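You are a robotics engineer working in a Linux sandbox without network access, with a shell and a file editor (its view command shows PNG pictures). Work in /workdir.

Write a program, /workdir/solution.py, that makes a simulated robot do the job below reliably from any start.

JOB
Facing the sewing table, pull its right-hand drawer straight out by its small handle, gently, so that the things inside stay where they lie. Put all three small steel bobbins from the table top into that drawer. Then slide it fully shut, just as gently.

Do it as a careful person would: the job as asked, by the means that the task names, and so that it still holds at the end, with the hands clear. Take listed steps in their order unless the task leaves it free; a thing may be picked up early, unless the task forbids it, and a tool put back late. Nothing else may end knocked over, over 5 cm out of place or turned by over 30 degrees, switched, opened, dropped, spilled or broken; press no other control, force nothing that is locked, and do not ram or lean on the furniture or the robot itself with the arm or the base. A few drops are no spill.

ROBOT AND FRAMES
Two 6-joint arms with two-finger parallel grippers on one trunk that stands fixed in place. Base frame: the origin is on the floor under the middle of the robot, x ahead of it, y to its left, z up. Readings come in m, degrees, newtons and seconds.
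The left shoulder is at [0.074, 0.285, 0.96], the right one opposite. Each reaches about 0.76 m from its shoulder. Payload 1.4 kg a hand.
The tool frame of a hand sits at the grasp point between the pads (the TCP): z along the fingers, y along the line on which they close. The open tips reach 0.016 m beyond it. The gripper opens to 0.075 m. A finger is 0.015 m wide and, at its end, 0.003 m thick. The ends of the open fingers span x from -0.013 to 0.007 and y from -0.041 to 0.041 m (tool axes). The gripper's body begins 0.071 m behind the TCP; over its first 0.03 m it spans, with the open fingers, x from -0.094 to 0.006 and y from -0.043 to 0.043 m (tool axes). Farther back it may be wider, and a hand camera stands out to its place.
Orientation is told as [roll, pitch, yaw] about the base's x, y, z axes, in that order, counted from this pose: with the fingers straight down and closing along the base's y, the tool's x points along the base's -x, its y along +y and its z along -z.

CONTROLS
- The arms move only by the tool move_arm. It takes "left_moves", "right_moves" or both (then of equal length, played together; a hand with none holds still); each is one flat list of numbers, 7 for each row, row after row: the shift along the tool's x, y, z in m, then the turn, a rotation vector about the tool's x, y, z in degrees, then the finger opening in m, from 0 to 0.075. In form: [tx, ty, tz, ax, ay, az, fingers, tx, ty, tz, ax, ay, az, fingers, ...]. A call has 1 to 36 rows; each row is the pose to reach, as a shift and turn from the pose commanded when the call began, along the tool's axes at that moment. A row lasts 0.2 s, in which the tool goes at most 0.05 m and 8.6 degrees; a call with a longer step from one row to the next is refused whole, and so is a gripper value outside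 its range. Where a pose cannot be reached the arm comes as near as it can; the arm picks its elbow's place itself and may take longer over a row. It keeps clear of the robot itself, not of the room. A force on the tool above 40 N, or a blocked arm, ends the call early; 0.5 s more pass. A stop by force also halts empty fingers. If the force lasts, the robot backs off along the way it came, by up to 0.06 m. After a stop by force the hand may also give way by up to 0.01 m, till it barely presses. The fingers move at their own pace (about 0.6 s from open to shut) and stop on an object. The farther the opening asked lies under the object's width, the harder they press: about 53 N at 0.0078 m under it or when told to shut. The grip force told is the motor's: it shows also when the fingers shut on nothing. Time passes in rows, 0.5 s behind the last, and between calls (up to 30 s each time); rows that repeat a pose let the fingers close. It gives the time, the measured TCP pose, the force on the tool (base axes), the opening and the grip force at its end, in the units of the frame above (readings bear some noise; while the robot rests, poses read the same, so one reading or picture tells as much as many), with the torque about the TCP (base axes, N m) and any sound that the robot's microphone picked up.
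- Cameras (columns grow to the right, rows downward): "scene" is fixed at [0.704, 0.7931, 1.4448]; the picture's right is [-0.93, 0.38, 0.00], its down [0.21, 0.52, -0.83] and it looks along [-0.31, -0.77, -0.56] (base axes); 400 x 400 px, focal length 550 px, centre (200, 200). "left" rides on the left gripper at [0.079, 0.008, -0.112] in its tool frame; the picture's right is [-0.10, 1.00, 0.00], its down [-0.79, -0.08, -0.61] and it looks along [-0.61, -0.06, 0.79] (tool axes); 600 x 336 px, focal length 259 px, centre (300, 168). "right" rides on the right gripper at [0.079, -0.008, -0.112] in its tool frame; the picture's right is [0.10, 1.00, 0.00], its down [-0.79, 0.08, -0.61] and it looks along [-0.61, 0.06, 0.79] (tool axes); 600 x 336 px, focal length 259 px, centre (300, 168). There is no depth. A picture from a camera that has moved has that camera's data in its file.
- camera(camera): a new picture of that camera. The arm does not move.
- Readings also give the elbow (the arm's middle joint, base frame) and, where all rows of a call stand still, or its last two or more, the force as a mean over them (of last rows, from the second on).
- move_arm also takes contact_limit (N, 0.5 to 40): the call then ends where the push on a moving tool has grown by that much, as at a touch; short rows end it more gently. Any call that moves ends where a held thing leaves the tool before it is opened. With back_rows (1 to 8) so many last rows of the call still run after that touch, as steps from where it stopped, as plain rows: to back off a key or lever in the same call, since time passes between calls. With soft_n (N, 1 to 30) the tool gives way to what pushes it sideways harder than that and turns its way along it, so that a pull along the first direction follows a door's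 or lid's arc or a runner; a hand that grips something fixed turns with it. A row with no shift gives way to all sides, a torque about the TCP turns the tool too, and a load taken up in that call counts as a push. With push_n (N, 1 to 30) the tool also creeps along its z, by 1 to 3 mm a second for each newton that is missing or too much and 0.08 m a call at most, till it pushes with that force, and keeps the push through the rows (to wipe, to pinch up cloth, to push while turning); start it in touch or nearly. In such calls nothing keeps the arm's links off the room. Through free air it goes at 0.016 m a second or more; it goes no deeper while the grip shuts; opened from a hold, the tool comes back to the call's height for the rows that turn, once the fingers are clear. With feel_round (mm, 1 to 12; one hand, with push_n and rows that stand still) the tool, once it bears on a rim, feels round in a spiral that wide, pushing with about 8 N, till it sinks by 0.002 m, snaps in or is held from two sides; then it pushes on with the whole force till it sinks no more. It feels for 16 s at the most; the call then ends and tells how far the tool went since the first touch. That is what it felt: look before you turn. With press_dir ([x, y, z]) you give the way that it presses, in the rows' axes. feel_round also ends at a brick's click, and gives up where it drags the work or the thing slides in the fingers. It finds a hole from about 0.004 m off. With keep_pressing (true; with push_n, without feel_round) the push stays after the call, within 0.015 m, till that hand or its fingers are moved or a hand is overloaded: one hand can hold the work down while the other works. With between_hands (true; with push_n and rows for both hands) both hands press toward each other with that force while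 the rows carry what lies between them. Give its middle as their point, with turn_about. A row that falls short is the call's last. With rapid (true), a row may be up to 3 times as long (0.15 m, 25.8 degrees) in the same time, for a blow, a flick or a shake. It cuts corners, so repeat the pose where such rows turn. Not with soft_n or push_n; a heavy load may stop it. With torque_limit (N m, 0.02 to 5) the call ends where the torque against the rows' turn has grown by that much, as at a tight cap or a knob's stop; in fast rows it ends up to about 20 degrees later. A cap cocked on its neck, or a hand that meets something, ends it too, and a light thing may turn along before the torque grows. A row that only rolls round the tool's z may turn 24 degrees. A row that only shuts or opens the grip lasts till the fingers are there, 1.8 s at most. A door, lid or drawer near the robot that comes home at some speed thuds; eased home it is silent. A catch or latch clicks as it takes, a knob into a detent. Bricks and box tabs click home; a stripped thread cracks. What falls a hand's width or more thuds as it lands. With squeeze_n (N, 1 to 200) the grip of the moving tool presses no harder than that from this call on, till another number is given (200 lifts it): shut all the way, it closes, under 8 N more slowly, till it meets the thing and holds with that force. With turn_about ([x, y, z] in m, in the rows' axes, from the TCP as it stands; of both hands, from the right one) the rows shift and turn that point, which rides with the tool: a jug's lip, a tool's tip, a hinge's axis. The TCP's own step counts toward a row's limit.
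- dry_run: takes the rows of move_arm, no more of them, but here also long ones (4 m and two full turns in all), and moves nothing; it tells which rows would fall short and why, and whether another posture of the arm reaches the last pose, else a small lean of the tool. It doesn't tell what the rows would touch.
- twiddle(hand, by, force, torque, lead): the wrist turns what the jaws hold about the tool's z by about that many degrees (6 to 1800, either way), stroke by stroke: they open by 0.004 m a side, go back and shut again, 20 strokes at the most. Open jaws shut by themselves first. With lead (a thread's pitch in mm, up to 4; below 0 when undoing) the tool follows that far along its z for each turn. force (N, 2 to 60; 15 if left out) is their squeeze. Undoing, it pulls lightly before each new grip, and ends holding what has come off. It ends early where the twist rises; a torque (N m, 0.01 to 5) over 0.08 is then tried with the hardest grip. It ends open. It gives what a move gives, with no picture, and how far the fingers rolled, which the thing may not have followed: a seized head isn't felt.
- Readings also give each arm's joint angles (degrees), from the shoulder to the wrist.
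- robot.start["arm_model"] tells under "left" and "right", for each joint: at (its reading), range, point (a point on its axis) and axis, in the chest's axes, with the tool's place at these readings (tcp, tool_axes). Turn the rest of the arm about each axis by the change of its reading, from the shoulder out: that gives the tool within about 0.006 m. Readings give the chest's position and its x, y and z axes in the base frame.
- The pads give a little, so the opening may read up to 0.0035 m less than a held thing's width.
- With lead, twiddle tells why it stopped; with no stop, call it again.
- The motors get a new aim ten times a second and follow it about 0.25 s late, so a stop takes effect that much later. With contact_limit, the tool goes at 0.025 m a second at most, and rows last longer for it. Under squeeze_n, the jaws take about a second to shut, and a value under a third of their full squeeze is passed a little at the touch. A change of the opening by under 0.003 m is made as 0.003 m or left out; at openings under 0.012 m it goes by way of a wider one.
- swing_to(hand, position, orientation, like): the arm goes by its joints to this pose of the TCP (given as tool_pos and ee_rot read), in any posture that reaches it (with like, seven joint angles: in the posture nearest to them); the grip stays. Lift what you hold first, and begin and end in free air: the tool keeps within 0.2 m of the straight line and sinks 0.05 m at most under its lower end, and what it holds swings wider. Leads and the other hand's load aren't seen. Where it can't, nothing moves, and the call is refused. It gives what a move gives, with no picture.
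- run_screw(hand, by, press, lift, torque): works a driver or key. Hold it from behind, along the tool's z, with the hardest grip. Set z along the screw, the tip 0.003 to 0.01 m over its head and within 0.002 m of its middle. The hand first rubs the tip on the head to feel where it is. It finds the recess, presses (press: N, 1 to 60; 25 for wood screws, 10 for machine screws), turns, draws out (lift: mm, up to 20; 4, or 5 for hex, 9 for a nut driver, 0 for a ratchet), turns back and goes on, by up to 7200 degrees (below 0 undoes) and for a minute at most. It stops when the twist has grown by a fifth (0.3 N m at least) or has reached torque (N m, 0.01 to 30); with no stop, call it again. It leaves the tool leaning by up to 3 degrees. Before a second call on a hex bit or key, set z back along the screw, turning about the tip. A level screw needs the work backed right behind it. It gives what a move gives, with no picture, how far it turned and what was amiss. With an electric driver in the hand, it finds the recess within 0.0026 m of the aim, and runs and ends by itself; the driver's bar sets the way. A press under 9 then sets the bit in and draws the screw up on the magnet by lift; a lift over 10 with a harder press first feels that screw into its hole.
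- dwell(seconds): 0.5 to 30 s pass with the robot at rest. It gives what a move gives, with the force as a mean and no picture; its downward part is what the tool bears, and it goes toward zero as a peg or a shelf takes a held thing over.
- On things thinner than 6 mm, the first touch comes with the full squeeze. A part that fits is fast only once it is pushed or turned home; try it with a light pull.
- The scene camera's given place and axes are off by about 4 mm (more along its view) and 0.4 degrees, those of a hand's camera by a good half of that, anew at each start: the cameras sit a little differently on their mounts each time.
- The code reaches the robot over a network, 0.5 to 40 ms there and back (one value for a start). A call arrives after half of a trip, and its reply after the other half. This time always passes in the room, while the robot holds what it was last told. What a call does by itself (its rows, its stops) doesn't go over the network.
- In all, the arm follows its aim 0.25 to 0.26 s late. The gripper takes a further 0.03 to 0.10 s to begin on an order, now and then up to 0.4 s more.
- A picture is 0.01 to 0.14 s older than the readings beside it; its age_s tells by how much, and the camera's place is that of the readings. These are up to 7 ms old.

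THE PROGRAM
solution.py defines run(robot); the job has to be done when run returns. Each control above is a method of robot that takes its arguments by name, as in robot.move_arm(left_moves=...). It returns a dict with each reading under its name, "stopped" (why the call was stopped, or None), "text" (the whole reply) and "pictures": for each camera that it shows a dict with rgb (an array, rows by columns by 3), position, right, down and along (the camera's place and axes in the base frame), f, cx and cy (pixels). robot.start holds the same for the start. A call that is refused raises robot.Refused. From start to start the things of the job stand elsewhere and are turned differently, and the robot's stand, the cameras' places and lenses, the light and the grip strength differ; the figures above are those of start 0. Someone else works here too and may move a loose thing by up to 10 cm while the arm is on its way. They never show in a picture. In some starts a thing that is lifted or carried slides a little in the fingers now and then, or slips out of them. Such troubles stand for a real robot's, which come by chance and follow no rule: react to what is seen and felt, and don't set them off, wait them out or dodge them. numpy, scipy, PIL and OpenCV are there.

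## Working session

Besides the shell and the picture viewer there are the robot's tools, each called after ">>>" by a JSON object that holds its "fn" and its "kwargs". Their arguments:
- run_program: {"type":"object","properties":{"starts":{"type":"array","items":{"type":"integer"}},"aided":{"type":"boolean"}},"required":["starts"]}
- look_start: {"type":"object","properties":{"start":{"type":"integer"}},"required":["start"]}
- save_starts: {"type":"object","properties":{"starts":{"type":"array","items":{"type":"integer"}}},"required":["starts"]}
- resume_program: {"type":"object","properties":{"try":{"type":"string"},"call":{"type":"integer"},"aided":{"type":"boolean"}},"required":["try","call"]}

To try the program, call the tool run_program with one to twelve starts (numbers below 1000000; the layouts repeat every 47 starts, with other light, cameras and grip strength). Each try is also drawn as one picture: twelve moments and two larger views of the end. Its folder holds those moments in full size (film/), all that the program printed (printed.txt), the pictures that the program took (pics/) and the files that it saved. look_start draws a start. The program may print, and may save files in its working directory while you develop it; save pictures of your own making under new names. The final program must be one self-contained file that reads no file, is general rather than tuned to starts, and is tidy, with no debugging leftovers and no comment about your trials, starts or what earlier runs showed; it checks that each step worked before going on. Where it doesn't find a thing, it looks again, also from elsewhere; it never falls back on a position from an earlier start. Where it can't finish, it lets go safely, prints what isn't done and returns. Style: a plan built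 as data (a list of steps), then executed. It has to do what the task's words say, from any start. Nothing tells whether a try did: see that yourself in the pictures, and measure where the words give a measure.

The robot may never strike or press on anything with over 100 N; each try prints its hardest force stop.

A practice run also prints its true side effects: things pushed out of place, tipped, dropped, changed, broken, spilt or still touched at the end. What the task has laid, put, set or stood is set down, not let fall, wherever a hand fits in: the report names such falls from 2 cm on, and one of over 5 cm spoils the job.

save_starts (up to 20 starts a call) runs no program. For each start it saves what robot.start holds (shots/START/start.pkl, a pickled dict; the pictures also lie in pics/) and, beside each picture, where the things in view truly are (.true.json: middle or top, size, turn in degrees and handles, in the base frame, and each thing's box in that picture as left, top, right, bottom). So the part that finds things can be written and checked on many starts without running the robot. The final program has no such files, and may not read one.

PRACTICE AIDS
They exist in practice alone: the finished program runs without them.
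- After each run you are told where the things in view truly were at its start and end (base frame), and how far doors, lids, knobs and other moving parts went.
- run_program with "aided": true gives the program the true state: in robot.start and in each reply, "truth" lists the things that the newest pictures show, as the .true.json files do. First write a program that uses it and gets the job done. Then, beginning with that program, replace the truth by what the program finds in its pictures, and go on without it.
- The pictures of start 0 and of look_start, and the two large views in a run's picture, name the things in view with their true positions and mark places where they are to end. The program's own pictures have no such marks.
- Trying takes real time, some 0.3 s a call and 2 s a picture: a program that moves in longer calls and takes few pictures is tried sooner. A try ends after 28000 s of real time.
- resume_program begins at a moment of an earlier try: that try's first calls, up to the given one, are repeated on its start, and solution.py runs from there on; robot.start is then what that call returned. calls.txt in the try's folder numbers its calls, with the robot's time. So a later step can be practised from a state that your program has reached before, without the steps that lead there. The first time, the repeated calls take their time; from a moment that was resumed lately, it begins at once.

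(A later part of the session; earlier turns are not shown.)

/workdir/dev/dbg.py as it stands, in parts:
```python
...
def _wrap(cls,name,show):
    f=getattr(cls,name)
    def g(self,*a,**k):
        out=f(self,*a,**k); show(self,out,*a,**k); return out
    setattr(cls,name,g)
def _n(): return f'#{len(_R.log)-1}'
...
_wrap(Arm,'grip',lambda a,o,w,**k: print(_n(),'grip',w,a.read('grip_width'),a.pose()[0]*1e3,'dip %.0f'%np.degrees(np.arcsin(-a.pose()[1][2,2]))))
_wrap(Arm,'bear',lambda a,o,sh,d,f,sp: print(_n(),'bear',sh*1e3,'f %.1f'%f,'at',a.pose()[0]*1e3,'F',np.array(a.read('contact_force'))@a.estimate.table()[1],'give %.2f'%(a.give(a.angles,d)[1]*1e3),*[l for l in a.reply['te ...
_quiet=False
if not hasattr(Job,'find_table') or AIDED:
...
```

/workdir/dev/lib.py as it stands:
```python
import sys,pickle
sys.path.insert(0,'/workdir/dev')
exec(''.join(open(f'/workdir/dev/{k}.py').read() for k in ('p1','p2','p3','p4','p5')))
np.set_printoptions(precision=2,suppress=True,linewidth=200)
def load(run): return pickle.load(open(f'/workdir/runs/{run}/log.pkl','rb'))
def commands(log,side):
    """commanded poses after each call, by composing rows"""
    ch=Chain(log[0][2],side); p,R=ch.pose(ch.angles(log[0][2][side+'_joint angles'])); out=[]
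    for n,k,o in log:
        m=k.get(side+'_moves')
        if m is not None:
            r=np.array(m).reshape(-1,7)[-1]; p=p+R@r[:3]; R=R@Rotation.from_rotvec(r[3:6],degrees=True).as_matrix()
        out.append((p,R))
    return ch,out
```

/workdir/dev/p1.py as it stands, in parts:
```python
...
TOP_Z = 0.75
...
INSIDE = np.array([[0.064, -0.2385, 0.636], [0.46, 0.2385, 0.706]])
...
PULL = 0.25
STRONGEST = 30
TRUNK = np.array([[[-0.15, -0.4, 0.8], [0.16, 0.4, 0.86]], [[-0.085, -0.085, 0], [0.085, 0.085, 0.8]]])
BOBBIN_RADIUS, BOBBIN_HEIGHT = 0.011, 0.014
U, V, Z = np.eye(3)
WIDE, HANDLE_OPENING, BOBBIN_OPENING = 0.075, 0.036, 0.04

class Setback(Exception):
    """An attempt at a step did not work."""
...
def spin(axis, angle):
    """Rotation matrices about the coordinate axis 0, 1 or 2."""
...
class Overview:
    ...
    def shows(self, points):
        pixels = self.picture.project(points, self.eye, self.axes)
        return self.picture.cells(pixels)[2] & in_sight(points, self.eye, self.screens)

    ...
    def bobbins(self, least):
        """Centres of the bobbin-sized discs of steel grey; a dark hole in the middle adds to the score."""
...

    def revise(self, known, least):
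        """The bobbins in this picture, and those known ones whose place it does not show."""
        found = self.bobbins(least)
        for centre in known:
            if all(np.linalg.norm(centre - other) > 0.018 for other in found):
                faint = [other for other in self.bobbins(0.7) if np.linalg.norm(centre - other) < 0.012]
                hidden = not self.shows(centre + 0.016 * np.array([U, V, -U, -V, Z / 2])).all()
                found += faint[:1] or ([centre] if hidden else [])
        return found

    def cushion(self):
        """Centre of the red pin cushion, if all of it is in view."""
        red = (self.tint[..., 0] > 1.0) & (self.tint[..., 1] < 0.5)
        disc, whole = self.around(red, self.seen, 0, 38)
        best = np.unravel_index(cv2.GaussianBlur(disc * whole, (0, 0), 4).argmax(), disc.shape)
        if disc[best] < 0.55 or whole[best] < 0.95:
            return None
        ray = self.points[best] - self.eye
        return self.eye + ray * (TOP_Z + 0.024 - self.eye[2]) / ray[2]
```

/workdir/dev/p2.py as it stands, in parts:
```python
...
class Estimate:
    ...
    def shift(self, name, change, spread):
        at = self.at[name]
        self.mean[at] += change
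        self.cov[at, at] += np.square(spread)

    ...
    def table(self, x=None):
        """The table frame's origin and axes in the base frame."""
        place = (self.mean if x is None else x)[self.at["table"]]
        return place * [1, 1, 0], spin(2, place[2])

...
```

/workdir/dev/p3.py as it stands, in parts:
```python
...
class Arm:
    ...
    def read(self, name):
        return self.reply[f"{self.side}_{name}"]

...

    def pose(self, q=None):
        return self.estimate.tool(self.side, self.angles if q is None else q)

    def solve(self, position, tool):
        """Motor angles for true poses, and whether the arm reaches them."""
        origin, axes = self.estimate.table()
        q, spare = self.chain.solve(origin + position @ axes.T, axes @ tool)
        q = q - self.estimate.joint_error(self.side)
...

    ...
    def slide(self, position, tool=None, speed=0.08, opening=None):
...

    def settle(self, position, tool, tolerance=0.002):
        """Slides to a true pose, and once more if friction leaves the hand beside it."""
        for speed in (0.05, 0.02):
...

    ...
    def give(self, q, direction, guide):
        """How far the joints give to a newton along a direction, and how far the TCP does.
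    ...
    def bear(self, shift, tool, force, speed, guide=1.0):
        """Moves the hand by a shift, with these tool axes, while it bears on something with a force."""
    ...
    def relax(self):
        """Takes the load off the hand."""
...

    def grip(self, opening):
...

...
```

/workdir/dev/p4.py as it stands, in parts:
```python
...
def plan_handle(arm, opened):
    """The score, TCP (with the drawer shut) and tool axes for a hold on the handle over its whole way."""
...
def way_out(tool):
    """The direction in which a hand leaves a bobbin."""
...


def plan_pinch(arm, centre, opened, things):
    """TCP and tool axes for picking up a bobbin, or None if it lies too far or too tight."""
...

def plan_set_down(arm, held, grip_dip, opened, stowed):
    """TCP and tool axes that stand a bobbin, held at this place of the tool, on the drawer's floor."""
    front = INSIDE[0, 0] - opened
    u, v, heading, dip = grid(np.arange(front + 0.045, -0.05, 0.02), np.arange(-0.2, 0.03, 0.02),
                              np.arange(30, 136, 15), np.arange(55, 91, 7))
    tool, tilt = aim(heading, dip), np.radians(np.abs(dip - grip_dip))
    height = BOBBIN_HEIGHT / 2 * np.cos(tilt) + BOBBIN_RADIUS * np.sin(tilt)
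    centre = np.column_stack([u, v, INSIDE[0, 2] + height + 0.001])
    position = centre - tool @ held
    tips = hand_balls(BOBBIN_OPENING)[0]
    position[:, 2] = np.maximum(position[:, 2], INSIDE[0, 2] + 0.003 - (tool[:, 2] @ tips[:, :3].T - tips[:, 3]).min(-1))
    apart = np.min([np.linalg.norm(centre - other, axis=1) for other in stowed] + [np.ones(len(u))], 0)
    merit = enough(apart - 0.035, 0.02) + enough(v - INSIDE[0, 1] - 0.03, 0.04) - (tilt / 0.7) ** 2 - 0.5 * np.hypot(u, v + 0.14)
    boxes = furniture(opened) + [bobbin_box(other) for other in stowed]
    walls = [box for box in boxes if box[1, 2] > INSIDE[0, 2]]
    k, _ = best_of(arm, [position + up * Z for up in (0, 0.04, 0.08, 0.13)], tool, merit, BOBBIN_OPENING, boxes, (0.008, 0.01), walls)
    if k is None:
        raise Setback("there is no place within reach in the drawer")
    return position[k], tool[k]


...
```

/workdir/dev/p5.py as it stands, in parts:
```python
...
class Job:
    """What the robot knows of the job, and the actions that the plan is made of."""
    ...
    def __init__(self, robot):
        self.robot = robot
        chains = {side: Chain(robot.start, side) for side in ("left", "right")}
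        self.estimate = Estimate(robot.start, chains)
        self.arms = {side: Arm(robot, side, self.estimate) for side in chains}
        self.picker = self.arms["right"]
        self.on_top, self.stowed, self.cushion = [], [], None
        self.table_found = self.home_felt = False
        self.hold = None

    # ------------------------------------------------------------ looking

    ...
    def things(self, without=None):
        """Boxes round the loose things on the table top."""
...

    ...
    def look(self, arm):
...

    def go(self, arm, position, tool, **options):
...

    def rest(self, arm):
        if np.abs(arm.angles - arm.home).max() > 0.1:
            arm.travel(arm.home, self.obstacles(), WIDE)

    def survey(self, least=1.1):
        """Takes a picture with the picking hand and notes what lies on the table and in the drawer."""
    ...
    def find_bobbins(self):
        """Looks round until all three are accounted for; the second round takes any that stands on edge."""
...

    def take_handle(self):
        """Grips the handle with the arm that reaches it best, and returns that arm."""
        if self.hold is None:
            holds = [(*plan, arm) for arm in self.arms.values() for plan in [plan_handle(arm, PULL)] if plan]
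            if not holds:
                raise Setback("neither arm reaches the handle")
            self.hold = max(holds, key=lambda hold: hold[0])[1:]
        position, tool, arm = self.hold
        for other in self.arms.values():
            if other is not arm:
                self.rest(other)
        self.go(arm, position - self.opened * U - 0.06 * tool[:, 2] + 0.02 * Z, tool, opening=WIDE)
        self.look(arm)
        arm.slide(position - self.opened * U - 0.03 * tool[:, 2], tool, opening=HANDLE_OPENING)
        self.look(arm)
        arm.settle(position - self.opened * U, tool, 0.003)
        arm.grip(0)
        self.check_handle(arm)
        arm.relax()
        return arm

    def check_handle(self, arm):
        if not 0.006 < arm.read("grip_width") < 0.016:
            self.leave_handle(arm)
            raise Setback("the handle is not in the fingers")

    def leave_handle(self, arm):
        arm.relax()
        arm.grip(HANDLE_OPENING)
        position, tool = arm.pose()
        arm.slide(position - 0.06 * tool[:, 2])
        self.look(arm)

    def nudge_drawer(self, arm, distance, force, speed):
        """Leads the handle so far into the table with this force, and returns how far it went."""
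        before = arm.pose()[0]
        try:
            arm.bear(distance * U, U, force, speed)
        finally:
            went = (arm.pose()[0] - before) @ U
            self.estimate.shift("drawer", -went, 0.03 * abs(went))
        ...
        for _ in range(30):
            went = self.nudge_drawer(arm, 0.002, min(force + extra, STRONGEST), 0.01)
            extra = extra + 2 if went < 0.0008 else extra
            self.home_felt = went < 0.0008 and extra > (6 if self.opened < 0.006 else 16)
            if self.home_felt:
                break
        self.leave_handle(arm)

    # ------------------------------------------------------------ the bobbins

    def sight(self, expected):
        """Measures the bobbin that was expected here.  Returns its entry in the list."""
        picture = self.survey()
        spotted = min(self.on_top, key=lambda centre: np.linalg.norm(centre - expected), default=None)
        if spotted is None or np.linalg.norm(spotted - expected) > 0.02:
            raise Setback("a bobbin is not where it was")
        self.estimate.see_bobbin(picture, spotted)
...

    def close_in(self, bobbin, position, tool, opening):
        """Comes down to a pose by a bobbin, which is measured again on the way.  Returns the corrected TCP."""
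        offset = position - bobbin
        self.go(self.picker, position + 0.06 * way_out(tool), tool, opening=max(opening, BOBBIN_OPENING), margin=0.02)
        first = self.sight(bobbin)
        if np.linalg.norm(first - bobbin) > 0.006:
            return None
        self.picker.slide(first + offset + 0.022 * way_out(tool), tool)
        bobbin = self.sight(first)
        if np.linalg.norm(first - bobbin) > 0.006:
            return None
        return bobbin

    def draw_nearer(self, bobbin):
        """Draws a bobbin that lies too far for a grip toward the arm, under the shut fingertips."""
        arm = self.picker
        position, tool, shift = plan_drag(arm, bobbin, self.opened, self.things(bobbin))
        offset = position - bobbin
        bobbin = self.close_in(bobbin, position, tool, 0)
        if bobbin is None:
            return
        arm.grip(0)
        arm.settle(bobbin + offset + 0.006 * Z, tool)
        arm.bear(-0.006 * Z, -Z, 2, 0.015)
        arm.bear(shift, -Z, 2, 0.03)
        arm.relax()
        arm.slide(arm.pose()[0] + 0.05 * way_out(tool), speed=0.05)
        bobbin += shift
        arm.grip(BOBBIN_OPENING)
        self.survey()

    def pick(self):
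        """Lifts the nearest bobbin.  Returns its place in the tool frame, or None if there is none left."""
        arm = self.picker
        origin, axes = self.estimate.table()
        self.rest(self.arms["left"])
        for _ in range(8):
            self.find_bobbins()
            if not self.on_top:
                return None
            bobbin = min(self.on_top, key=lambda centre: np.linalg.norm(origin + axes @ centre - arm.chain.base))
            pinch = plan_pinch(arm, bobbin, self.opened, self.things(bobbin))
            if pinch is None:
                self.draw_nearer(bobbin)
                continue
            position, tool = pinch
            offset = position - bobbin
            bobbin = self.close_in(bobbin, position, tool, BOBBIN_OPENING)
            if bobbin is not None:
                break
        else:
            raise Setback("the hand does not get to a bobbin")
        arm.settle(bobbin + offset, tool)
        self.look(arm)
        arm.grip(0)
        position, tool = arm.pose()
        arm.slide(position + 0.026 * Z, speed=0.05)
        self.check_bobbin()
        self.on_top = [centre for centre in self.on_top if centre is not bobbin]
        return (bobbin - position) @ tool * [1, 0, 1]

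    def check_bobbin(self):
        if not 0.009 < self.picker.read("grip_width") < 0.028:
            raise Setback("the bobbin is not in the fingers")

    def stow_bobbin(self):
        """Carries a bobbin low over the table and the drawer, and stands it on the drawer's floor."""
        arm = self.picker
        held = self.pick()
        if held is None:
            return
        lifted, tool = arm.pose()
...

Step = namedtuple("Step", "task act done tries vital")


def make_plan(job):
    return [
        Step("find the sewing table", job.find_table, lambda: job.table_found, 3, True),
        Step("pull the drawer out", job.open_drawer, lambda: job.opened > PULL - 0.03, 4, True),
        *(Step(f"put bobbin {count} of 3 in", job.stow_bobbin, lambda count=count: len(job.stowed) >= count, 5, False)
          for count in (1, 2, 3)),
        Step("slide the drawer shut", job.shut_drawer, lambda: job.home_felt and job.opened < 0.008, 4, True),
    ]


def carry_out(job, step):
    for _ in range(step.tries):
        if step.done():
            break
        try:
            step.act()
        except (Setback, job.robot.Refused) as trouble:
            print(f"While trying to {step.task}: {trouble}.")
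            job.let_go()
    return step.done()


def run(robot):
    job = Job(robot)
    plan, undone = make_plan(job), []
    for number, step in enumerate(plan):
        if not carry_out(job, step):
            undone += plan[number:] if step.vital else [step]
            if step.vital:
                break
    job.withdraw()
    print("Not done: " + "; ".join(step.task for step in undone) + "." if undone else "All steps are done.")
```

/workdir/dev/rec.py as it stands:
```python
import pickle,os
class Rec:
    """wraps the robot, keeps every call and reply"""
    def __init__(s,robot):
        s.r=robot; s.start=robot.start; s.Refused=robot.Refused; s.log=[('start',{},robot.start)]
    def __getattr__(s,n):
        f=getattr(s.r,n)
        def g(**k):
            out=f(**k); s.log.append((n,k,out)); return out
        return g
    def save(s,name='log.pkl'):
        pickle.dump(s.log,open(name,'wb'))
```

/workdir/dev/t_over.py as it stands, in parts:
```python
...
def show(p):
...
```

```bash
cd /workdir/dev && python - <<'E'
s=open('p1.py').read()
a=s.index("    def revise("); b=s.index("    def cushion(")
s=s[:a]+'''    def revise(self, known, least):
        """The bobbins in this picture, and those known ones whose place it does not show."""
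        found, faint = self.bobbins(least), self.bobbins(0.7)
        unclaimed, kept = list(found), []

        def nearest(centre, others):
            return min(((np.hypot(*(centre - other)[:2]), k) for k, other in enumerate(others)), default=(np.inf, 0))

        for centre in sorted(known, key=lambda centre: nearest(centre, found)):
            if nearest(centre, unclaimed)[0] < 0.03:
                del unclaimed[nearest(centre, unclaimed)[1]]
            elif nearest(centre, found + kept)[0] < 0.02:
                continue
            elif nearest(centre, faint)[0] < 0.012:
                kept.append(faint[nearest(centre, faint)[1]])
            elif not self.shows(centre + 0.016 * np.array([U, V, -U, -V, Z / 2])).all():
                kept.append(centre)
        return found + kept

'''+s[b:]
s=s.replace("WIDE, HANDLE_OPENING, BOBBIN_OPENING = 0.075, 0.036, 0.04","WIDE, HANDLE_OPENING, BOBBIN_OPENING = 0.075, 0.036, 0.042")
s=s.replace("STRONGEST = 30\n","STRONGEST, RUNNER = 32, 0.001\n")
open('p1.py','w').write(s)

s=open('p5.py').read()
a=s.index("    def take_handle("); b=s.index("    # ------------------------------------------------------------ the bobbins")
s=s[:a]+'''    def take_handle(self):
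        """Grips the handle with the arm that reaches it best."""
        if self.hold is None:
            holds = [(*plan, arm) for arm in self.arms.values() for plan in [plan_handle(arm, PULL)] if plan]
            if not holds:
                raise Setback("neither arm reaches the handle")
            self.hold = max(holds, key=lambda hold: hold[0])[1:]
        position, tool, arm = self.hold
        for other in self.arms.values():
            if other is not arm:
                self.rest(other)
        self.go(arm, position - self.opened * U - 0.06 * tool[:, 2] + 0.02 * Z, tool, opening=WIDE)
        self.look(arm)
        arm.slide(position - self.opened * U - 0.03 * tool[:, 2], tool, opening=HANDLE_OPENING)
        self.look(arm)
        self.at_handle = arm
        arm.settle(position - self.opened * U, tool, 0.003)
        arm.grip(0)
        self.check_handle()
        arm.relax()

    def check_handle(self):
        if not 0.006 < self.at_handle.read("grip_width") < 0.016:
            raise Setback("the handle is not in the fingers")

    def leave_handle(self):
        arm, self.at_handle = self.at_handle, None
        arm.relax()
        arm.grip(HANDLE_OPENING)
        position, tool = arm.pose()
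        arm.slide(position - 0.06 * tool[:, 2])
        self.look(arm)

    def nudge_drawer(self, distance, force, speed):
        """Leads the handle so far into the table with this force.  The soft arm trails its command,
        so this returns how far the handle fell short, and the force that this has added."""
        arm = self.at_handle
        before = arm.pose()[0]
        try:
            arm.bear(distance * U, self.hold[1], force * U, speed, RUNNER)
        finally:
            went = (arm.pose()[0] - before) @ U
            self.estimate.shift("drawer", -went, 0.03 * abs(went))
        self.check_handle()
        return distance - went, (distance - went) / arm.give(arm.angles, U, RUNNER)[1]

    def slide_drawer(self, goal):
        """Slides the drawer slowly to this opening, and returns the force that it took."""
        way, force, stretch = np.sign(self.opened - goal), 0, 0.005
        for _ in range(40):
            left = way * (self.opened - goal)
            if left < 0.004:
                return force
            step = min(stretch, left)
            short, added = self.nudge_drawer(way * step, way * force, np.clip(step, 0.01, 0.04))
            force = np.clip(force + np.clip(way * added, -5, 5), 0, STRONGEST)
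            stretch = 2.5 * stretch if way * short < 0.5 * step else 0.01
        raise Setback("the drawer does not slide")

    def open_drawer(self):
        self.take_handle()
        self.slide_drawer(PULL)
        self.leave_handle()

    def shut_drawer(self):
        """Slides the drawer nearly shut, then eases it on until more force moves it no farther."""
        self.take_handle()
        sliding = force = self.slide_drawer(min(0.016, self.opened))
        arm = self.at_handle
        step = np.clip(2.5 * arm.give(arm.angles, U, RUNNER)[1], 0.002, 0.006)
        for _ in range(50):
            short, added = self.nudge_drawer(step, force, 0.0025)
            force = np.clip(force + added, 0, STRONGEST + 6)
            if short < 0.5 * step:
                sliding = force
            self.home_felt = force - sliding > (5 if self.opened < 0.005 else 18)
            if self.home_felt:
                break
        self.leave_handle()

'''+s[b:]
s=s.replace("        self.hold = None\n\n","        self.hold = self.at_handle = self.held = None\n\n")
s=s.replace('''        arm.bear(-0.006 * Z, -Z, 2, 0.015)
        arm.bear(shift, -Z, 2, 0.03)''','''        arm.bear(-0.006 * Z, tool, -1.5 * Z, 0.015)
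        arm.bear(shift, tool, -1.5 * Z, 0.03)''')
a=s.index("    def pick("); b=s.index("Step = namedtuple")
s=s[:a]+'''    def pick(self):
        """Lifts the nearest bobbin."""
        arm = self.picker
        origin, axes = self.estimate.table()
        self.rest(self.arms["left"])
        for _ in range(8):
            self.find_bobbins()
            if not self.on_top:
                return
            bobbin = min(self.on_top, key=lambda centre: np.linalg.norm(origin + axes @ centre - arm.chain.base))
            pinch = plan_pinch(arm, bobbin, self.opened, self.things(bobbin))
            if pinch is None:
                self.draw_nearer(bobbin)
                continue
            position, tool = pinch
            offset = position - bobbin
            bobbin = self.close_in(bobbin, position, tool)
            if bobbin is not None:
                break
        else:
            raise Setback("the hand does not get to a bobbin")
        arm.settle(bobbin + offset, tool)
        arm.grip(0)
        position, tool = arm.pose()
        self.held = Held((bobbin - position) @ tool * [1, 0, 1], position, tool)
        self.check_bobbin()
        self.on_top = [centre for centre in self.on_top if centre is not bobbin]
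        arm.slide(position + 0.026 * Z, speed=0.05)
        self.check_bobbin()

    def has_bobbin(self):
        return self.held is not None and 0.009 < self.picker.read("grip_width") < 0.033

    def check_bobbin(self):
        if not self.has_bobbin():
            raise Setback("the bobbin is not in the fingers")

    def set_down(self, position, tool):
        """Lowers the held bobbin, lets go of it and lifts the hand.  Returns where the bobbin stands."""
        arm = self.picker
        arm.slide(position, tool, 0.03)
        self.check_bobbin()
        centre = arm.pose()[0] + tool @ self.held.place
        self.held = None
        arm.grip(arm.read("grip_width") + 0.012)
        arm.slide(position + 0.05 * Z, tool, 0.05)
        return centre

    def stow_bobbin(self):
        """Carries a bobbin low over the table and the drawer, and stands it on the drawer's floor."""
        arm = self.picker
        if self.held is None:
            self.pick()
        if self.held is None:
            return
        position, tool = plan_set_down(arm, self.held, self.opened, self.stowed)
        edge = np.array([0.04, np.clip(position[1], -0.18, -0.12), self.held.position[2] + 0.026])
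        for goal in (edge, position + 0.025 * Z):
            self.go(arm, goal, tool if arm.solve(goal, tool)[1] else self.held.tool, speed=0.12, margin=0.012)
            self.check_bobbin()
        self.stowed.append(self.set_down(position, tool))
        arm.slide(position + 0.13 * Z, tool, opening=WIDE)
        self.survey()

    # ------------------------------------------------------------ setbacks and the end

    def regroup(self):
        """Frees the hands after a setback.  A bobbin that is still held stays in the fingers."""
        if self.at_handle:
            self.leave_handle()
        elif self.table_found and not self.has_bobbin():
            self.held, arm = None, self.picker
            arm.relax()
            arm.grip(max(BOBBIN_OPENING, arm.read("grip_width")))
            position, tool = arm.pose()
            if position[2] < TOP_Z + 0.1:
                self.go(arm, position + 0.08 * way_out(tool), tool, speed=0.08)
            self.survey()

    def put_back(self):
        """Stands a bobbin that could not be stowed where it was taken from."""
        if self.has_bobbin():
            _, position, tool = self.held
            self.go(self.picker, position + 0.026 * Z, tool, speed=0.1, margin=0.012)
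            self.on_top.append(self.set_down(position, tool))

    def withdraw(self):
        for arm in self.arms.values():
            self.rest(arm)


Held = namedtuple("Held", "place position tool")
'''+s[b:]
s=s.replace("def close_in(self, bobbin, position, tool, opening):","def close_in(self, bobbin, position, tool):").replace("opening=max(opening, BOBBIN_OPENING), margin=0.02)","opening=BOBBIN_OPENING, margin=0.02)").replace("self.close_in(bobbin, position, tool, 0)","self.close_in(bobbin, position, tool)")
a=s.index("def make_plan(")
s=s[:a]+'''def make_plan(job):
    def stowed(count):
        return lambda: len(job.stowed) >= count and len(job.on_top) <= 3 - count

    return [
        Step("find the sewing table", job.find_table, lambda: job.table_found, 3, True),
        Step("pull the drawer out", job.open_drawer, lambda: job.opened > PULL - 0.03, 4, True),
        *(Step(f"put bobbin {count} of 3 in", job.stow_bobbin, stowed(count), 5, False) for count in (1, 2, 3)),
        Step("get the fingers free", job.put_back, lambda: not job.has_bobbin(), 2, False),
        Step("slide the drawer shut", job.shut_drawer, lambda: job.home_felt and job.opened < 0.006, 4, False),
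        Step("take the hands clear", job.withdraw, lambda: all(arm.at_rest() for arm in job.arms.values()), 3, False),
    ]


def attempt(job, task, act):
    try:
        act()
        return True
    except (Setback, job.robot.Refused) as trouble:
        print(f"While trying to {task}: {trouble}.")
        return False


def carry_out(job, step):
    for _ in range(step.tries):
        if not step.done() and not attempt(job, step.task, step.act):
            attempt(job, "free the hands", job.regroup)
    return step.done()


def run(robot):
    job = Job(robot)
    plan, undone = make_plan(job), []
    for number, step in enumerate(plan):
        if not carry_out(job, step):
            undone += plan[number:-1] if step.vital else [step]
            if step.vital:
                carry_out(job, plan[-1])
                break
    print("Not done: " + "; ".join(step.task for step in undone) + "." if undone else "All steps are done.")
'''
s=s.replace("if np.abs(arm.angles - arm.home).max() > 0.1:","if not arm.at_rest():")
open('p5.py','w').write(s)

s=open('p3.py').read()
s=s.replace('''    def pose(self, q=None):
        return self.estimate''','''    def at_rest(self):
        return np.abs(self.angles - self.home).max() < 0.1

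    def pose(self, q=None):
        return self.estimate''')
open('p3.py','w').write(s)

s=open('p4.py').read()
s=s.replace('''def plan_set_down(arm, held, grip_dip, opened, stowed):
    """TCP and tool axes that stand a bobbin, held at this place of the tool, on the drawer's floor."""
    front = INSIDE[0, 0] - opened''','''def plan_set_down(arm, held, opened, stowed):
    """TCP and tool axes that stand the held bobbin on the drawer's floor."""
    front, grip_dip = INSIDE[0, 0] - opened, np.degrees(np.arcsin(-held.tool[2, 2]))''').replace("position = centre - tool @ held\n","position = centre - tool @ held.place\n").replace("INSIDE[0, 2] + height + 0.001]","INSIDE[0, 2] + height + 0.004]")
open('p4.py','w').write(s)

s=open('dbg.py').read()
a=s.index("_wrap(Arm,'bear'"); b=s.index("_quiet=False")
s=s[:a]+'''def _extra(a): return [l for l in a.reply['text'].split('\\n') if not l.startswith(('left','right','chest','time'))]
_wrap(Arm,'bear',lambda a,o,sh,t,f,sp,*g: print(_n(),'bear',sh*1e3,'f',f,'at',a.pose()[0]*1e3,'F',np.array(a.read('contact_force'))@a.estimate.table()[1],'rot',Rotation.from_matrix(a.pose()[1]@t.T).as_rotvec(degrees=True),*_extra(a)))
def _pl(a,o,*x,**k):
    if _extra(a) and not _extra(a)[0].startswith('stops so far'): print('note',_n(),*_extra(a))
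_wrap(Arm,'play',_pl)
'''+s[b:]
open('dbg.py','w').write(s)
E
python -c "from lib import *"
```

```text
(no output)
```

>>> {"fn": "run_program", "kwargs": {"starts": [47,62,48], "aided": true}}

```text
start 47: the program ran to its end; ended at 213 s after 112 calls; force stops 0; side effects: none; picture: runs/011_start47/film.png
truly, at the start (base frame, m): sewing table right drawer middle [0.787, -0.211, 0.651], slid to 0.0 (shut 0.0, open 0.34); bobbin middle [0.595, -0.233, 0.757], turned -63.0 degrees; bobbin middle [0.604, -0.454, 0.757], turned -154.0 degrees; bobbin middle [0.539, -0.235, 0.757], turned -110.0 degrees; rough stone middle [0.364, -0.512, 0.865], turned 116.0 degrees; rough stone middle [0.406, -0.557, 0.864], turned -103.0 degrees; stone tray middle [0.332, -0.587, 0.862], turned -135.0 degrees; pin cushion middle [0.672, -0.431, 0.77]; stone tumbler power switch middle [0.488, -0.679, 0.887], slid to -0.0 (shut 0.0, open 0.012)
truly, at the end (base frame, m): sewing table right drawer middle [0.787, -0.211, 0.651], slid to -0.0 (shut 0.0, open 0.34); rough stone middle [0.364, -0.512, 0.865], turned 116.0 degrees; rough stone middle [0.406, -0.557, 0.864], turned -103.0 degrees; rough stone middle [0.31, -0.566, 0.863], turned 160.0 degrees; stone tray middle [0.332, -0.587, 0.862], turned -135.0 degrees; rough stone middle [0.353, -0.608, 0.864], turned 169.0 degrees; rough stone middle [0.258, -0.619, 0.863], turned 64.0 degrees; rough stone middle [0.3, -0.661, 0.863], turned -176.0 degrees; stone tumbler power switch middle [0.488, -0.679, 0.887], slid to -0.0 (shut 0.0, open 0.012); pin cushion middle [0.672, -0.431, 0.77]
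truly, parts that move: sewing table right drawer slides from 0 (shut) to 340 (open) mm: 0 at the start, 0 to 243.9 on the way, -0 at the end; stone tumbler power switch slides from 0 (shut) to 12 (open) mm: -0 at the start, -0 to -0 on the way, -0 at the end; sewing machine power switch slides from 0 (shut) to 12 (open) mm: -0 at the start, -0 to -0 on the way, -0 at the end; sewing machine stitch dial turns from 0 (shut) to 180 (open) degrees: 0 at the start, 0 to 0 on the way, 0 at the end; sewing machine hand wheel turns from 0 (shut) to 360 (open) degrees: -0 at the start, -0 to -0 on the way, -0 at the end; stone tumbler grit disc turns from 0 (shut) to 360 (open) degrees: -0 at the start, -0 to -0 on the way, -0 at the end; stone tumbler lid turns from 0 (shut) to 95 (open) degrees: -0 at the start, -0 to -0 on the way, -0 at the end
While trying to put bobbin 1 of 3 in: a bobbin is not where it was.
note #105 heard: thud
All steps are done.

start 62: the program ran to its end; ended at 218 s after 110 calls; force stops 0; side effects: none; picture: runs/011_start62/film.png
truly, at the start (base frame, m): sewing table right drawer middle [0.787, -0.281, 0.651], slid to 0.0 (shut 0.0, open 0.34); bobbin middle [0.689, -0.265, 0.757], turned 11.0 degrees; bobbin middle [0.576, -0.375, 0.757], turned 128.0 degrees; bobbin middle [0.595, -0.454, 0.757], turned 138.0 degrees; stone tray middle [0.332, -0.658, 0.862], turned -135.0 degrees
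truly, at the end (base frame, m): sewing table right drawer middle [0.787, -0.281, 0.651], slid to 0.0 (shut 0.0, open 0.34); bobbin middle [0.66, -0.364, 0.644], turned 118.0 degrees; bobbin middle [0.699, -0.3, 0.645], turned -150.0 degrees; rough stone middle [0.364, -0.583, 0.865], turned 116.0 degrees; rough stone middle [0.406, -0.627, 0.864], turned -103.0 degrees; stone tray middle [0.332, -0.658, 0.862], turned -135.0 degrees; rough stone middle [0.353, -0.679, 0.864], turned 169.0 degrees
truly, parts that move: sewing table right drawer slides from 0 (shut) to 340 (open) mm: 0 at the start, 0 to 242.5 on the way, 0 at the end; sewing machine power switch slides from 0 (shut) to 12 (open) mm: -0 at the start, -0 to -0 on the way, -0 at the end; sewing machine stitch dial turns from 0 (shut) to 180 (open) degrees: 0 at the start, 0 to 0 on the way, 0 at the end; stone tumbler power switch slides from 0 (shut) to 12 (open) mm: -0 at the start, -0 to -0 on the way, -0 at the end; sewing machine hand wheel turns from 0 (shut) to 360 (open) degrees: -0 at the start, -0 to -0 on the way, -0 at the end; sewing machine run switch slides from 0 (shut) to 12 (open) mm: -0 at the start, -0 to -0 on the way, -0 at the end; sewing machine needle bar slides from 0 (shut) to 12 (open) mm: 0.2 at the start, 0.2 to 0.2 on the way, 0.2 at the end; sewing machine presser foot slides from 0 (shut) to 14 (open) mm: 0.1 at the start, 0.1 to 0.1 on the way, 0.1 at the end
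While trying to put bobbin 1 of 3 in: the bobbin is not in the fingers.
note #102 heard: thud
All steps are done.

start 48: the program ran to its end; ended at 358 s after 216 calls; force stops 1, the hardest at 40 N; side effects: none; picture: runs/011_start48/film.png
truly, at the start (base frame, m): sewing table right drawer middle [0.858, -0.069, 0.651], slid to 0.0 (shut 0.0, open 0.34); bobbin middle [0.688, -0.274, 0.757], turned -113.0 degrees; bobbin middle [0.771, -0.243, 0.757], turned 133.0 degrees; bobbin middle [0.684, -0.181, 0.757], turned -35.0 degrees; rough stone middle [0.434, -0.37, 0.865], turned 116.0 degrees; rough stone middle [0.381, -0.424, 0.863], turned 160.0 degrees; rough stone middle [0.477, -0.415, 0.864], turned -103.0 degrees; stone tray middle [0.403, -0.445, 0.862], turned -135.0 degrees; rough stone middle [0.424, -0.467, 0.864], turned 169.0 degrees; pin cushion middle [0.742, -0.29, 0.77]
truly, at the end (base frame, m): sewing table right drawer middle [0.858, -0.069, 0.651], slid to 0.0 (shut 0.0, open 0.34); bobbin middle [0.771, -0.243, 0.757], turned 133.0 degrees; rough stone middle [0.434, -0.37, 0.865], turned 116.0 degrees; rough stone middle [0.381, -0.424, 0.863], turned 160.0 degrees; stone tray middle [0.403, -0.445, 0.862], turned -135.0 degrees; rough stone middle [0.477, -0.415, 0.864], turned -103.0 degrees; rough stone middle [0.424, -0.467, 0.864], turned 169.0 degrees; stone tumbler power switch middle [0.559, -0.537, 0.887], slid to -0.0 (shut 0.0, open 0.012); stone tumbler lid middle [0.59, -0.647, 1.025], turned to -0.0 degrees (shut 0.0, open 95.0)
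truly, parts that move: sewing table right drawer slides from 0 (shut) to 340 (open) mm: 0 at the start, 0 to 244.1 on the way, 0 at the end; stone tumbler power switch slides from 0 (shut) to 12 (open) mm: -0 at the start, -0 to -0 on the way, -0 at the end; stone tumbler lid turns from 0 (shut) to 95 (open) degrees: -0 at the start, -0 to -0 on the way, -0 at the end; sewing machine power switch slides from 0 (shut) to 12 (open) mm: -0 at the start, -0 to -0 on the way, -0 at the end; sewing machine stitch dial turns from 0 (shut) to 180 (open) degrees: 0 at the start, 0 to 0 on the way, 0 at the end; sewing machine hand wheel turns from 0 (shut) to 360 (open) degrees: -0 at the start, -0 to -0 on the way, -0 at the end
While trying to put bobbin 1 of 3 in: a bobbin is not where it was.
While trying to put bobbin 1 of 3 in: a bobbin is not where it was.
While trying to put bobbin 1 of 3 in: a bobbin is not where it was.
While trying to put bobbin 1 of 3 in: a bobbin is not where it was.
While trying to put bobbin 1 of 3 in: a bobbin is not where it was.
While trying to put bobbin 2 of 3 in: a bobbin is not where it was.
While trying to put bobbin 2 of 3 in: a bobbin is not where it was.
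While trying to put bobbin 2 of 3 in: a bobbin is not where it was.
While trying to put bobbin 2 of 3 in: a bobbin is not where it was.
While trying to put bobbin 3 of 3 in: a bobbin is not where it was.
While trying to put bobbin 3 of 3 in: a bobbin lies out of reach.
While trying to free the hands: 0.0751 is not a number from 0 to 0.075.
While trying to put bobbin 3 of 3 in: a bobbin lies out of reach.
While trying to free the hands: 0.0751 is not a number from 0 to 0.075.
While trying to put bobbin 3 of 3 in: a bobbin lies out of reach.
While trying to free the hands: 0.0751 is not a number from 0 to 0.075.
While trying to slide the drawer shut: the left arm was stopped (stopped in row 8 (left hand): the force on the tool passed its limit at 40 N (the readings are from after the stop); the commanded pose is now the measured one).
Not done: put bobbin 1 of 3 in; put bobbin 2 of 3 in; put bobbin 3 of 3 in.
```

```bash
cd /workdir && cut -c1-190 runs/011_start47/trace.txt | awk '/bear|note|While/' ; echo; cut -c1-190 runs/011_start62/trace.txt | awk '/bear|note|While|grip/'; grep -B12 "not where" runs/011_start47/trace.txt | cut -c1-170
```

```text
#16 bear [-5. -0. -0.] f [-0. -0. -0.] at [ -1.8   4.5 673.4] F [13.4  2.9 -9.2] rot [-0.3 -1.2  0.4]
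#17 bear [-12.5  -0.   -0. ] f [-4. -0. -0.] at [-13.2   5.2 673.3] F [13.4  1.6 -8.7] rot [-0.3 -1.1  0.6]
#18 bear [-31.2  -0.   -0. ] f [-6. -0. -0.] at [-43.8   5.3 673.4] F [12.4  1.9 -8.7] rot [-0.3 -0.7  0.6]
#19 bear [-78.1  -0.   -0. ] f [-6.8 -0.  -0. ] at [-122.4    4.   672.6] F [ 11.4   1.2 -10.9] rot [-0.5 -0.3  0.4]
#20 bear [-127.3   -0.    -0. ] f [-6.3 -0.  -0. ] at [-250.9    2.1  670.6] F [ 9.1  0.8 -7.5] rot [-0.7  0.2  0.5]
While trying to put bobbin 1 of 3 in: a bobbin is not where it was.
#89 bear [5. 0. 0.] f [0. 0. 0.] at [-245.4    2.   671.4] F [-8.  -1.   5.6] rot [-0.3 -0.2 -0. ]
#90 bear [10.  0.  0.] f [3. 0. 0.] at [-239.6    2.3  672.1] F [-10.7  -0.7   7.2] rot [-0.3 -0.4  0.1]
#91 bear [25.  0.  0.] f [6.1 0.  0. ] at [-216.4    2.3  671.7] F [-11.1  -2.3   8.8] rot [-0.4 -0.2  0. ]
#92 bear [62.5  0.   0. ] f [7.4 0.  0. ] at [-154.2    2.1  672.5] F [-11.8  -2.7   8.9] rot [-0.4 -0.1  0. ]
#93 bear [135.2   0.    0. ] f [7.7 0.  0. ] at [-18.2   3.8 674.5] F [-15.5  -2.5   8.8] rot [-0.4 -0.2  0.1]
#94 bear [2. 0. 0.] f [6.5 0.  0. ] at [-17.    4.1 675.4] F [-12.5  -2.5   7.5] rot [-0.4  0.1  0.1]
#95 bear [2. 0. 0.] f [7.7 0.  0. ] at [-15.8   3.5 675. ] F [-10.8  -1.2   8.1] rot [-0.4  0.3  0.1]
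#96 bear [2. 0. 0.] f [9. 0. 0.] at [-14.3   3.9 674.9] F [-14.4  -2.1   7.9] rot [-0.4  0.3  0.1]
#97 bear [2. 0. 0.] f [9.9 0.  0. ] at [-13.1   3.9 674.9] F [-14.4  -2.4   8.3] rot [-0.4  0.2  0. ]
#98 bear [2. 0. 0.] f [11.2  0.   0. ] at [-11.5   3.  674.7] F [-14.8  -1.9   8.3] rot [-0.4  0.1 -0.1]
#99 bear [2. 0. 0.] f [11.7  0.   0. ] at [ -9.6   3.8 675.3] F [-15.   -2.4   8. ] rot [-0.3  0.   0. ]
#100 bear [2. 0. 0.] f [12.  0.  0.] at [ -8.    4.2 675.1] F [-14.2  -2.9   7.3] rot [-0.4  0.   0.1]
#101 bear [2. 0. 0.] f [12.7  0.   0. ] at [ -5.4   3.6 675.9] F [-15.3  -2.4   7.6] rot [-0.4 -0.2 -0. ]
#102 bear [2. 0. 0.] f [11.6  0.   0. ] at [ -3.1   4.2 675.9] F [-14.9  -3.5   7.4] rot [-0.4 -0.2 -0. ]
#103 bear [2. 0. 0.] f [11.1  0.   0. ] at [ -2.3   4.4 674.3] F [-15.3  -3.6   8.6] rot [-0.4  0.  -0. ]
#104 bear [2. 0. 0.] f [13.2  0.   0. ] at [ -0.2   3.9 674.8] F [-14.2  -3.5   8.2] rot [-0.4 -0.1 -0. ]
note #105 heard: thud
#105 bear [2. 0. 0.] f [13.  0.  0.] at [  1.5   5.9 675.8] F [-20.2  -3.5  10.3] rot [-0.4  0.2  0.2] heard: thud
#106 bear [2. 0. 0.] f [13.5  0.   0. ] at [  1.8   6.  676.2] F [-22.4  -4.9  12.6] rot [-0.5  0.3  0.2]
#107 bear [2. 0. 0.] f [16.5  0.   0. ] at [  1.3   6.2 675.5] F [-25.   -5.1  13.8] rot [-0.6  1.1  0.3]

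#14 grip 0 0.0097 [ -3.   -1.7 667.7] dip 21
#16 bear [-5. -0. -0.] f [-0. -0. -0.] at [ -6.7  -0.1 667.4] F [ 3.1  2.3 -1.2] rot [-0.2  0.6  0.7]
#17 bear [-12.5  -0.   -0. ] f [-0.9 -0.  -0. ] at [ -7.4   0.6 668.4] F [ 8.7  8.1 -6.7] rot [-0.1  0.5  0.7]
#18 bear [-10.  -0.  -0.] f [-5.5 -0.  -0. ] at [ -9.2   0.8 668.1] F [10.8  9.3 -4.7] rot [-0.1  0.6  0.7]
#19 bear [-10.  -0.  -0.] f [-8.7 -0.  -0. ] at [-16.8   1.6 668.6] F [11.   7.3 -5.5] rot [-0.1  0.3  0.4]
#20 bear [-25.  -0.  -0.] f [-9.6 -0.  -0. ] at [-40.5   1.4 668.5] F [11.3  9.4 -6.6] rot [-0.4 -0.2  0.1]
#21 bear [-62.5  -0.   -0. ] f [-10.1  -0.   -0. ] at [-102.4    1.5  668.3] F [10.8  9.1 -5.9] rot [-0.4 -0.5  0.2]
#22 bear [-151.   -0.   -0.] f [-10.3  -0.   -0. ] at [-254.2    1.3  668.8] F [13.9 -5.9  5. ] rot [-0.7 -0.1  0.1]
#24 grip 0.036 0.0357 [-251.1    0.7  668.9] dip 20
#34 grip 0 0.0 [ 116.7 -219.2  767.8] dip 78
While trying to put bobbin 1 of 3 in: the bobbin is not in the fingers.
#36 grip 0.042 0.0425 [ 116.1 -218.9  767.8] dip 78
#44 grip 0 0.0208 [ 137.  -205.7  769.5] dip 71
#49 grip 0.032799999999999996 0.0328 [ -73.5 -160.7  660.3] dip 69
#58 grip 0 0.021 [ 186.3 -258.5  768.9] dip 72
#63 grip 0.033 0.033 [-90.  -82.2 659.3] dip 69
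#73 grip 0 0.0208 [120.2 -65.5 766.5] dip 54
#78 grip 0.032799999999999996 0.0328 [-71.   -4.5 659.4] dip 55
#88 grip 0 0.0095 [-238.9   -3.4  668.9] dip 20
#90 bear [5. 0. 0.] f [0. 0. 0.] at [-238.3   -2.5  669.8] F [-5.4  6.6 -6.1] rot [0.1 0.4 0.4]
#91 bear [10.  0.  0.] f [1. 0. 0.] at [-237.8   -2.7  669.3] F [-5.9  3.2 -2.3] rot [0.2 0.1 1.2]
#92 bear [10.  0.  0.] f [3.9 0.  0. ] at [-236.2   -3.1  669. ] F [-4.2 -8.4  3. ] rot [-0.1  0.3  0.8]
#93 bear [10.  0.  0.] f [6.4 0.  0. ] at [-235.2   -3.3  669.1] F [-9.8 -0.7 -1.3] rot [-0.   0.2  0.9]
#94 bear [10.  0.  0.] f [9.1 0.  0. ] at [-231.4   -3.7  668.8] F [-11.7  -1.   -1.9] rot [-0.   0.1  0.7]
#95 bear [10.  0.  0.] f [11.  0.  0.] at [-221.8   -3.5  669.2] F [-11.7   0.1  -1.6] rot [0.  0.2 0.1]
#96 bear [25.  0.  0.] f [11.1  0.   0. ] at [-195.    -3.7  669.2] F [-11.2  -0.   -0.8] rot [-0.1 -0.1 -0.2]
#97 bear [62.5  0.   0. ] f [10.5  0.   0. ] at [-133.2   -4.3  668.6] F [-10.6  -6.1   4. ] rot [-0.2  0.2 -0.1]
#98 bear [115.3   0.    0. ] f [10.8  0.   0. ] at [-17.9  -5.  667.5] F [-11.2 -10.9   8.3] rot [-0.4  0.5 -0.1]
#99 bear [6. 0. 0.] f [10.8  0.   0. ] at [-11.6  -4.8 667.5] F [-11.3  -6.1   6.3] rot [-0.3  0.4  0.1]
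#100 bear [6. 0. 0.] f [10.7  0.   0. ] at [ -3.9  -4.3 668.3] F [-10.7  -5.6   6. ] rot [-0.1  0.3 -0.1]
#101 bear [6. 0. 0.] f [9.9 0.  0. ] at [  0.4  -4.6 667.6] F [-11.7  -8.3   7. ] rot [-0.2  0.3  0.1]
note #102 heard: thud
#102 bear [6. 0. 0.] f [10.6  0.   0. ] at [  8.3  -4.7 667.3] F [-11.7  -9.8   8.1] rot [-0.3  0.2 -0.2] heard: thud
#103 bear [6. 0. 0.] f [9.9 0.  0. ] at [  8.8  -4.4 667.5] F [-15.1 -14.4  10. ] rot [-0.4  0.1 -0.3]
#104 bear [6. 0. 0.] f [12.1  0.   0. ] at [  9.7  -4.9 667.5] F [-16.8 -12.    9.4] rot [-0.4  0.1 -0.4]
#105 bear [6. 0. 0.] f [14.2  0.   0. ] at [  9.7  -4.8 667.7] F [-18.5 -10.9   9.2] rot [-0.3  0.  -0.4]
#107 grip 0.036 0.0355 [  7.3  -4.  668.5] dip 20
#24  table left (69, 37) dr 244.3 place [645.8 -70.7 -45.3]
#25 slide left [-473.9   81.4 1023.1] err [ 0.5 -1.4  1.1] F [ 1.4 -0.3 -1.2] w 74.9 
#26 slide right [  77.4 -275.1  949.7] err [1.9 1.7 0.9] F [-4.6 -2.6 -0.8] w 75.1 
#27  table right (81, 40) dr 244.4 place [644.9 -71.7 -45.5]
#27  top [  51. -190.] [  88. -150.] [ 249. -298.] in cu None
#28 slide right [  46.1 -196.4  828.5] err [1.1 1.5 0.6] F [-5.4 -8.2 -0.8] w 41.9 
#29  table right (21, 8) dr 244.0 place [645.3 -71.2 -45.4]
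#29  top [  51. -192.] [  88. -152.] [ 248. -300.] in cu [ 281.4 -237.1]
#29  bobbin 0.53 [  51. -192.] [  51. -192.]
#30 slide right [  47.9 -196.1  790.6] err [ 0.1 -0.6  0.4] F [3.  1.6 2.1] w 41.9 
#31  table right (9, 2) dr 244.0 place [645.3 -71.2 -45.4]
#31  top [  39. -252.] [  88. -152.] [ 248. -300.] in cu [ 281.4 -237.1]
While trying to put bobbin 1 of 3 in: a bobbin is not where it was.
```

```bash
cd /workdir && cat > solution.py <<'E'
import sys; sys.path.insert(0,'/workdir/dev')
from lib import *
def run(robot):
    log=load('011_start47'); ch,cmd=commands(log,'left'); p,R=cmd[93]; T=spin(2,-np.pi/4)
    p0=np.array(robot.start['left_tool_pos']); d=R.T@T[:,0]
    def go(dist,n):
        o=robot.move_arm(left_moves=[float(x) for k in range(n) for x in (*(d*dist*(k+1)/n),0,0,0,0)])
        print(dist,n,(np.array(o['left_tool_pos'])-p0)@T*1e3,np.array(o['left_contact_force'])@T,o['stopped'],[l for l in o['text'].split('\n') if not l.startswith(('left','right','chest','time'))])
    go(.012,20)
    for i in range(4): go(.003,36)
    for n in (12,6):
        go(-.016,15); go(.008,10); go(.008,n)
E
```

```text
(no output)
```

>>> {"fn": "resume_program", "kwargs": {"try": "011_start47", "call": 93}}

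```text
start 47: the program ran to its end; ended at 228 s after 11 calls; force stops 1, the hardest at 40 N; side effects: sewing table drawer2 is still touched; picture: runs/012_start47/film.png
truly, at the start (base frame, m): sewing table right drawer middle [0.787, -0.211, 0.651], slid to 0.0 (shut 0.0, open 0.34); bobbin middle [0.595, -0.233, 0.757], turned -63.0 degrees; bobbin middle [0.604, -0.454, 0.757], turned -154.0 degrees; bobbin middle [0.539, -0.235, 0.757], turned -110.0 degrees; rough stone middle [0.364, -0.512, 0.865], turned 116.0 degrees; rough stone middle [0.406, -0.557, 0.864], turned -103.0 degrees; stone tray middle [0.332, -0.587, 0.862], turned -135.0 degrees; pin cushion middle [0.672, -0.431, 0.77]; stone tumbler power switch middle [0.488, -0.679, 0.887], slid to -0.0 (shut 0.0, open 0.012)
truly, at the end (base frame, m): sewing table right drawer middle [0.784, -0.208, 0.651], slid to 0.0044 (shut 0.0, open 0.34); bobbin middle [0.749, -0.196, 0.644], turned -101.0 degrees; green patch middle [0.778, -0.117, 0.751], its own corners [[0.782, -0.01, 0.751], [0.675, -0.111, 0.751], [0.773, -0.22, 0.751], [0.881, -0.119, 0.751]], 100% lying open; rough stone middle [0.364, -0.512, 0.865], turned 116.0 degrees; striped patch middle [0.934, 0.038, 0.751], its own corners [[0.938, 0.146, 0.751], [0.83, 0.044, 0.751], [0.929, -0.065, 0.751], [1.036, 0.036, 0.751]], 100% lying open; rough stone middle [0.406, -0.557, 0.864], turned -103.0 degrees; rough stone middle [0.31, -0.566, 0.863], turned 160.0 degrees; sewing machine power switch middle [0.817, -0.301, 0.844], slid to -0.0 (shut 0.0, open 0.012); stone tray middle [0.332, -0.587, 0.862], turned -135.0 degrees; rough stone middle [0.353, -0.608, 0.864], turned 169.0 degrees; pin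 cushion middle [0.672, -0.431, 0.77]; rough stone middle [0.258, -0.619, 0.863], turned 64.0 degrees; sewing machine stitch dial middle [0.829, -0.278, 0.96], turned to 0.0 degrees (shut 0.0, open 180.0); rough stone middle [0.3, -0.661, 0.863], turned -176.0 degrees; sewing machine middle [0.99, -0.219, 0.922], turned -135.0 degrees; stone tumbler power switch middle [0.488, -0.679, 0.887], slid to -0.0 (shut 0.0, open 0.012)
truly, parts that move: sewing table right drawer slides from 0 (shut) to 340 (open) mm: 0 at the start, 0 to 243.9 on the way, 4.4 at the end; stone tumbler power switch slides from 0 (shut) to 12 (open) mm: -0 at the start, -0 to -0 on the way, -0 at the end; stone tumbler grit disc turns from 0 (shut) to 360 (open) degrees: -0 at the start, -0 to -0 on the way, -0 at the end; stone tumbler lid turns from 0 (shut) to 95 (open) degrees: -0 at the start, -0 to -0 on the way, -0 at the end; sewing machine power switch slides from 0 (shut) to 12 (open) mm: -0 at the start, -0 to -0 on the way, -0 at the end; sewing machine stitch dial turns from 0 (shut) to 180 (open) degrees: 0 at the start, 0 to 0 on the way, 0 at the end
0.012 20 [11.88 -0.    0.3 ] [-15.06  -2.05   7.9 ] None []
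0.003 36 [14.42  0.28  0.3 ] [-13.44  -2.69   8.1 ] None []
0.003 36 [17.68  0.14  0.1 ] [-15.2   -2.19   8.2 ] None []
0.003 36 [19.66  1.27  0.5 ] [-18.88  -4.03   9.6 ] None []
0.003 36 [18.38  2.83  2.  ] [ 3.96 -0.14  0.7 ] stopped in row 32 (left hand): the force on the tool passed its limit at 40 N (the readings are from after the stop); the commanded pose is now the measured one ['stops so far: 1, the hardest at 40 N', 'stopped in row 32 (left hand): the force on the tool passed its limit at 40 N (the readings are from after the stop); the commanded pose is now the measured one']
-0.016 15 [8.2  3.39 1.6 ] [19.37  5.37 -5.6 ] None ['stops so far: 1, the hardest at 40 N']
0.008 10 [9.26 2.9  0.4 ] [-10.32  -2.26   5.  ] None ['stops so far: 1, the hardest at 40 N']
0.008 12 [15.2   3.18  1.6 ] [-15.49  -3.75   8.1 ] None ['stops so far: 1, the hardest at 40 N']
-0.016 15 [7.5  2.69 1.2 ] [12.94  3.61 -1.8 ] None ['stops so far: 1, the hardest at 40 N']
0.008 10 [8.7  2.76 0.4 ] [-10.11  -2.33   4.3 ] None ['stops so far: 1, the hardest at 40 N']
0.008 6 [14.57  2.69  1.  ] [-17.47  -3.32   8.9 ] None ['stops so far: 1, the hardest at 40 N']
```

```bash
cd /workdir && cat > solution.py <<'E'
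import sys; sys.path.insert(0,'/workdir/dev')
from lib import *
def run(robot):
    log=load('011_start47'); ch,cmd=commands(log,'left'); p,R=cmd[93]; T=spin(2,-np.pi/4)
    p0=np.array(robot.start['left_tool_pos']); d=R.T@T[:,0]
    def go(dist,speed):
        n=int(np.clip(round(abs(dist)/speed/.2),1,36))
        o=robot.move_arm(left_moves=[float(x) for k in range(n) for x in (*(d*dist*(k+1)/n),0,0,0,0)])
        go.last=(round(dist/n/.2*1e3,1),np.array(o['left_contact_force'])@T,[l[:20] for l in o['text'].split('\n') if not l.startswith(('left','right','chest','time'))])
        return (np.array(o['left_tool_pos'])-p0)@T[:,0]
    x=0
    for s in (.0008,.0012,.002,.003,.005,.008,.015):
        x=go(.0135-x,.01) if s==.0008 else x
        x=go(.0203-x,s); print(round(x*1e3,1),*go.last)
        x=go(-.07,.04); x=go(.03,.03); x=go(.0135-x,.01)
E
```

```text
(no output)
```

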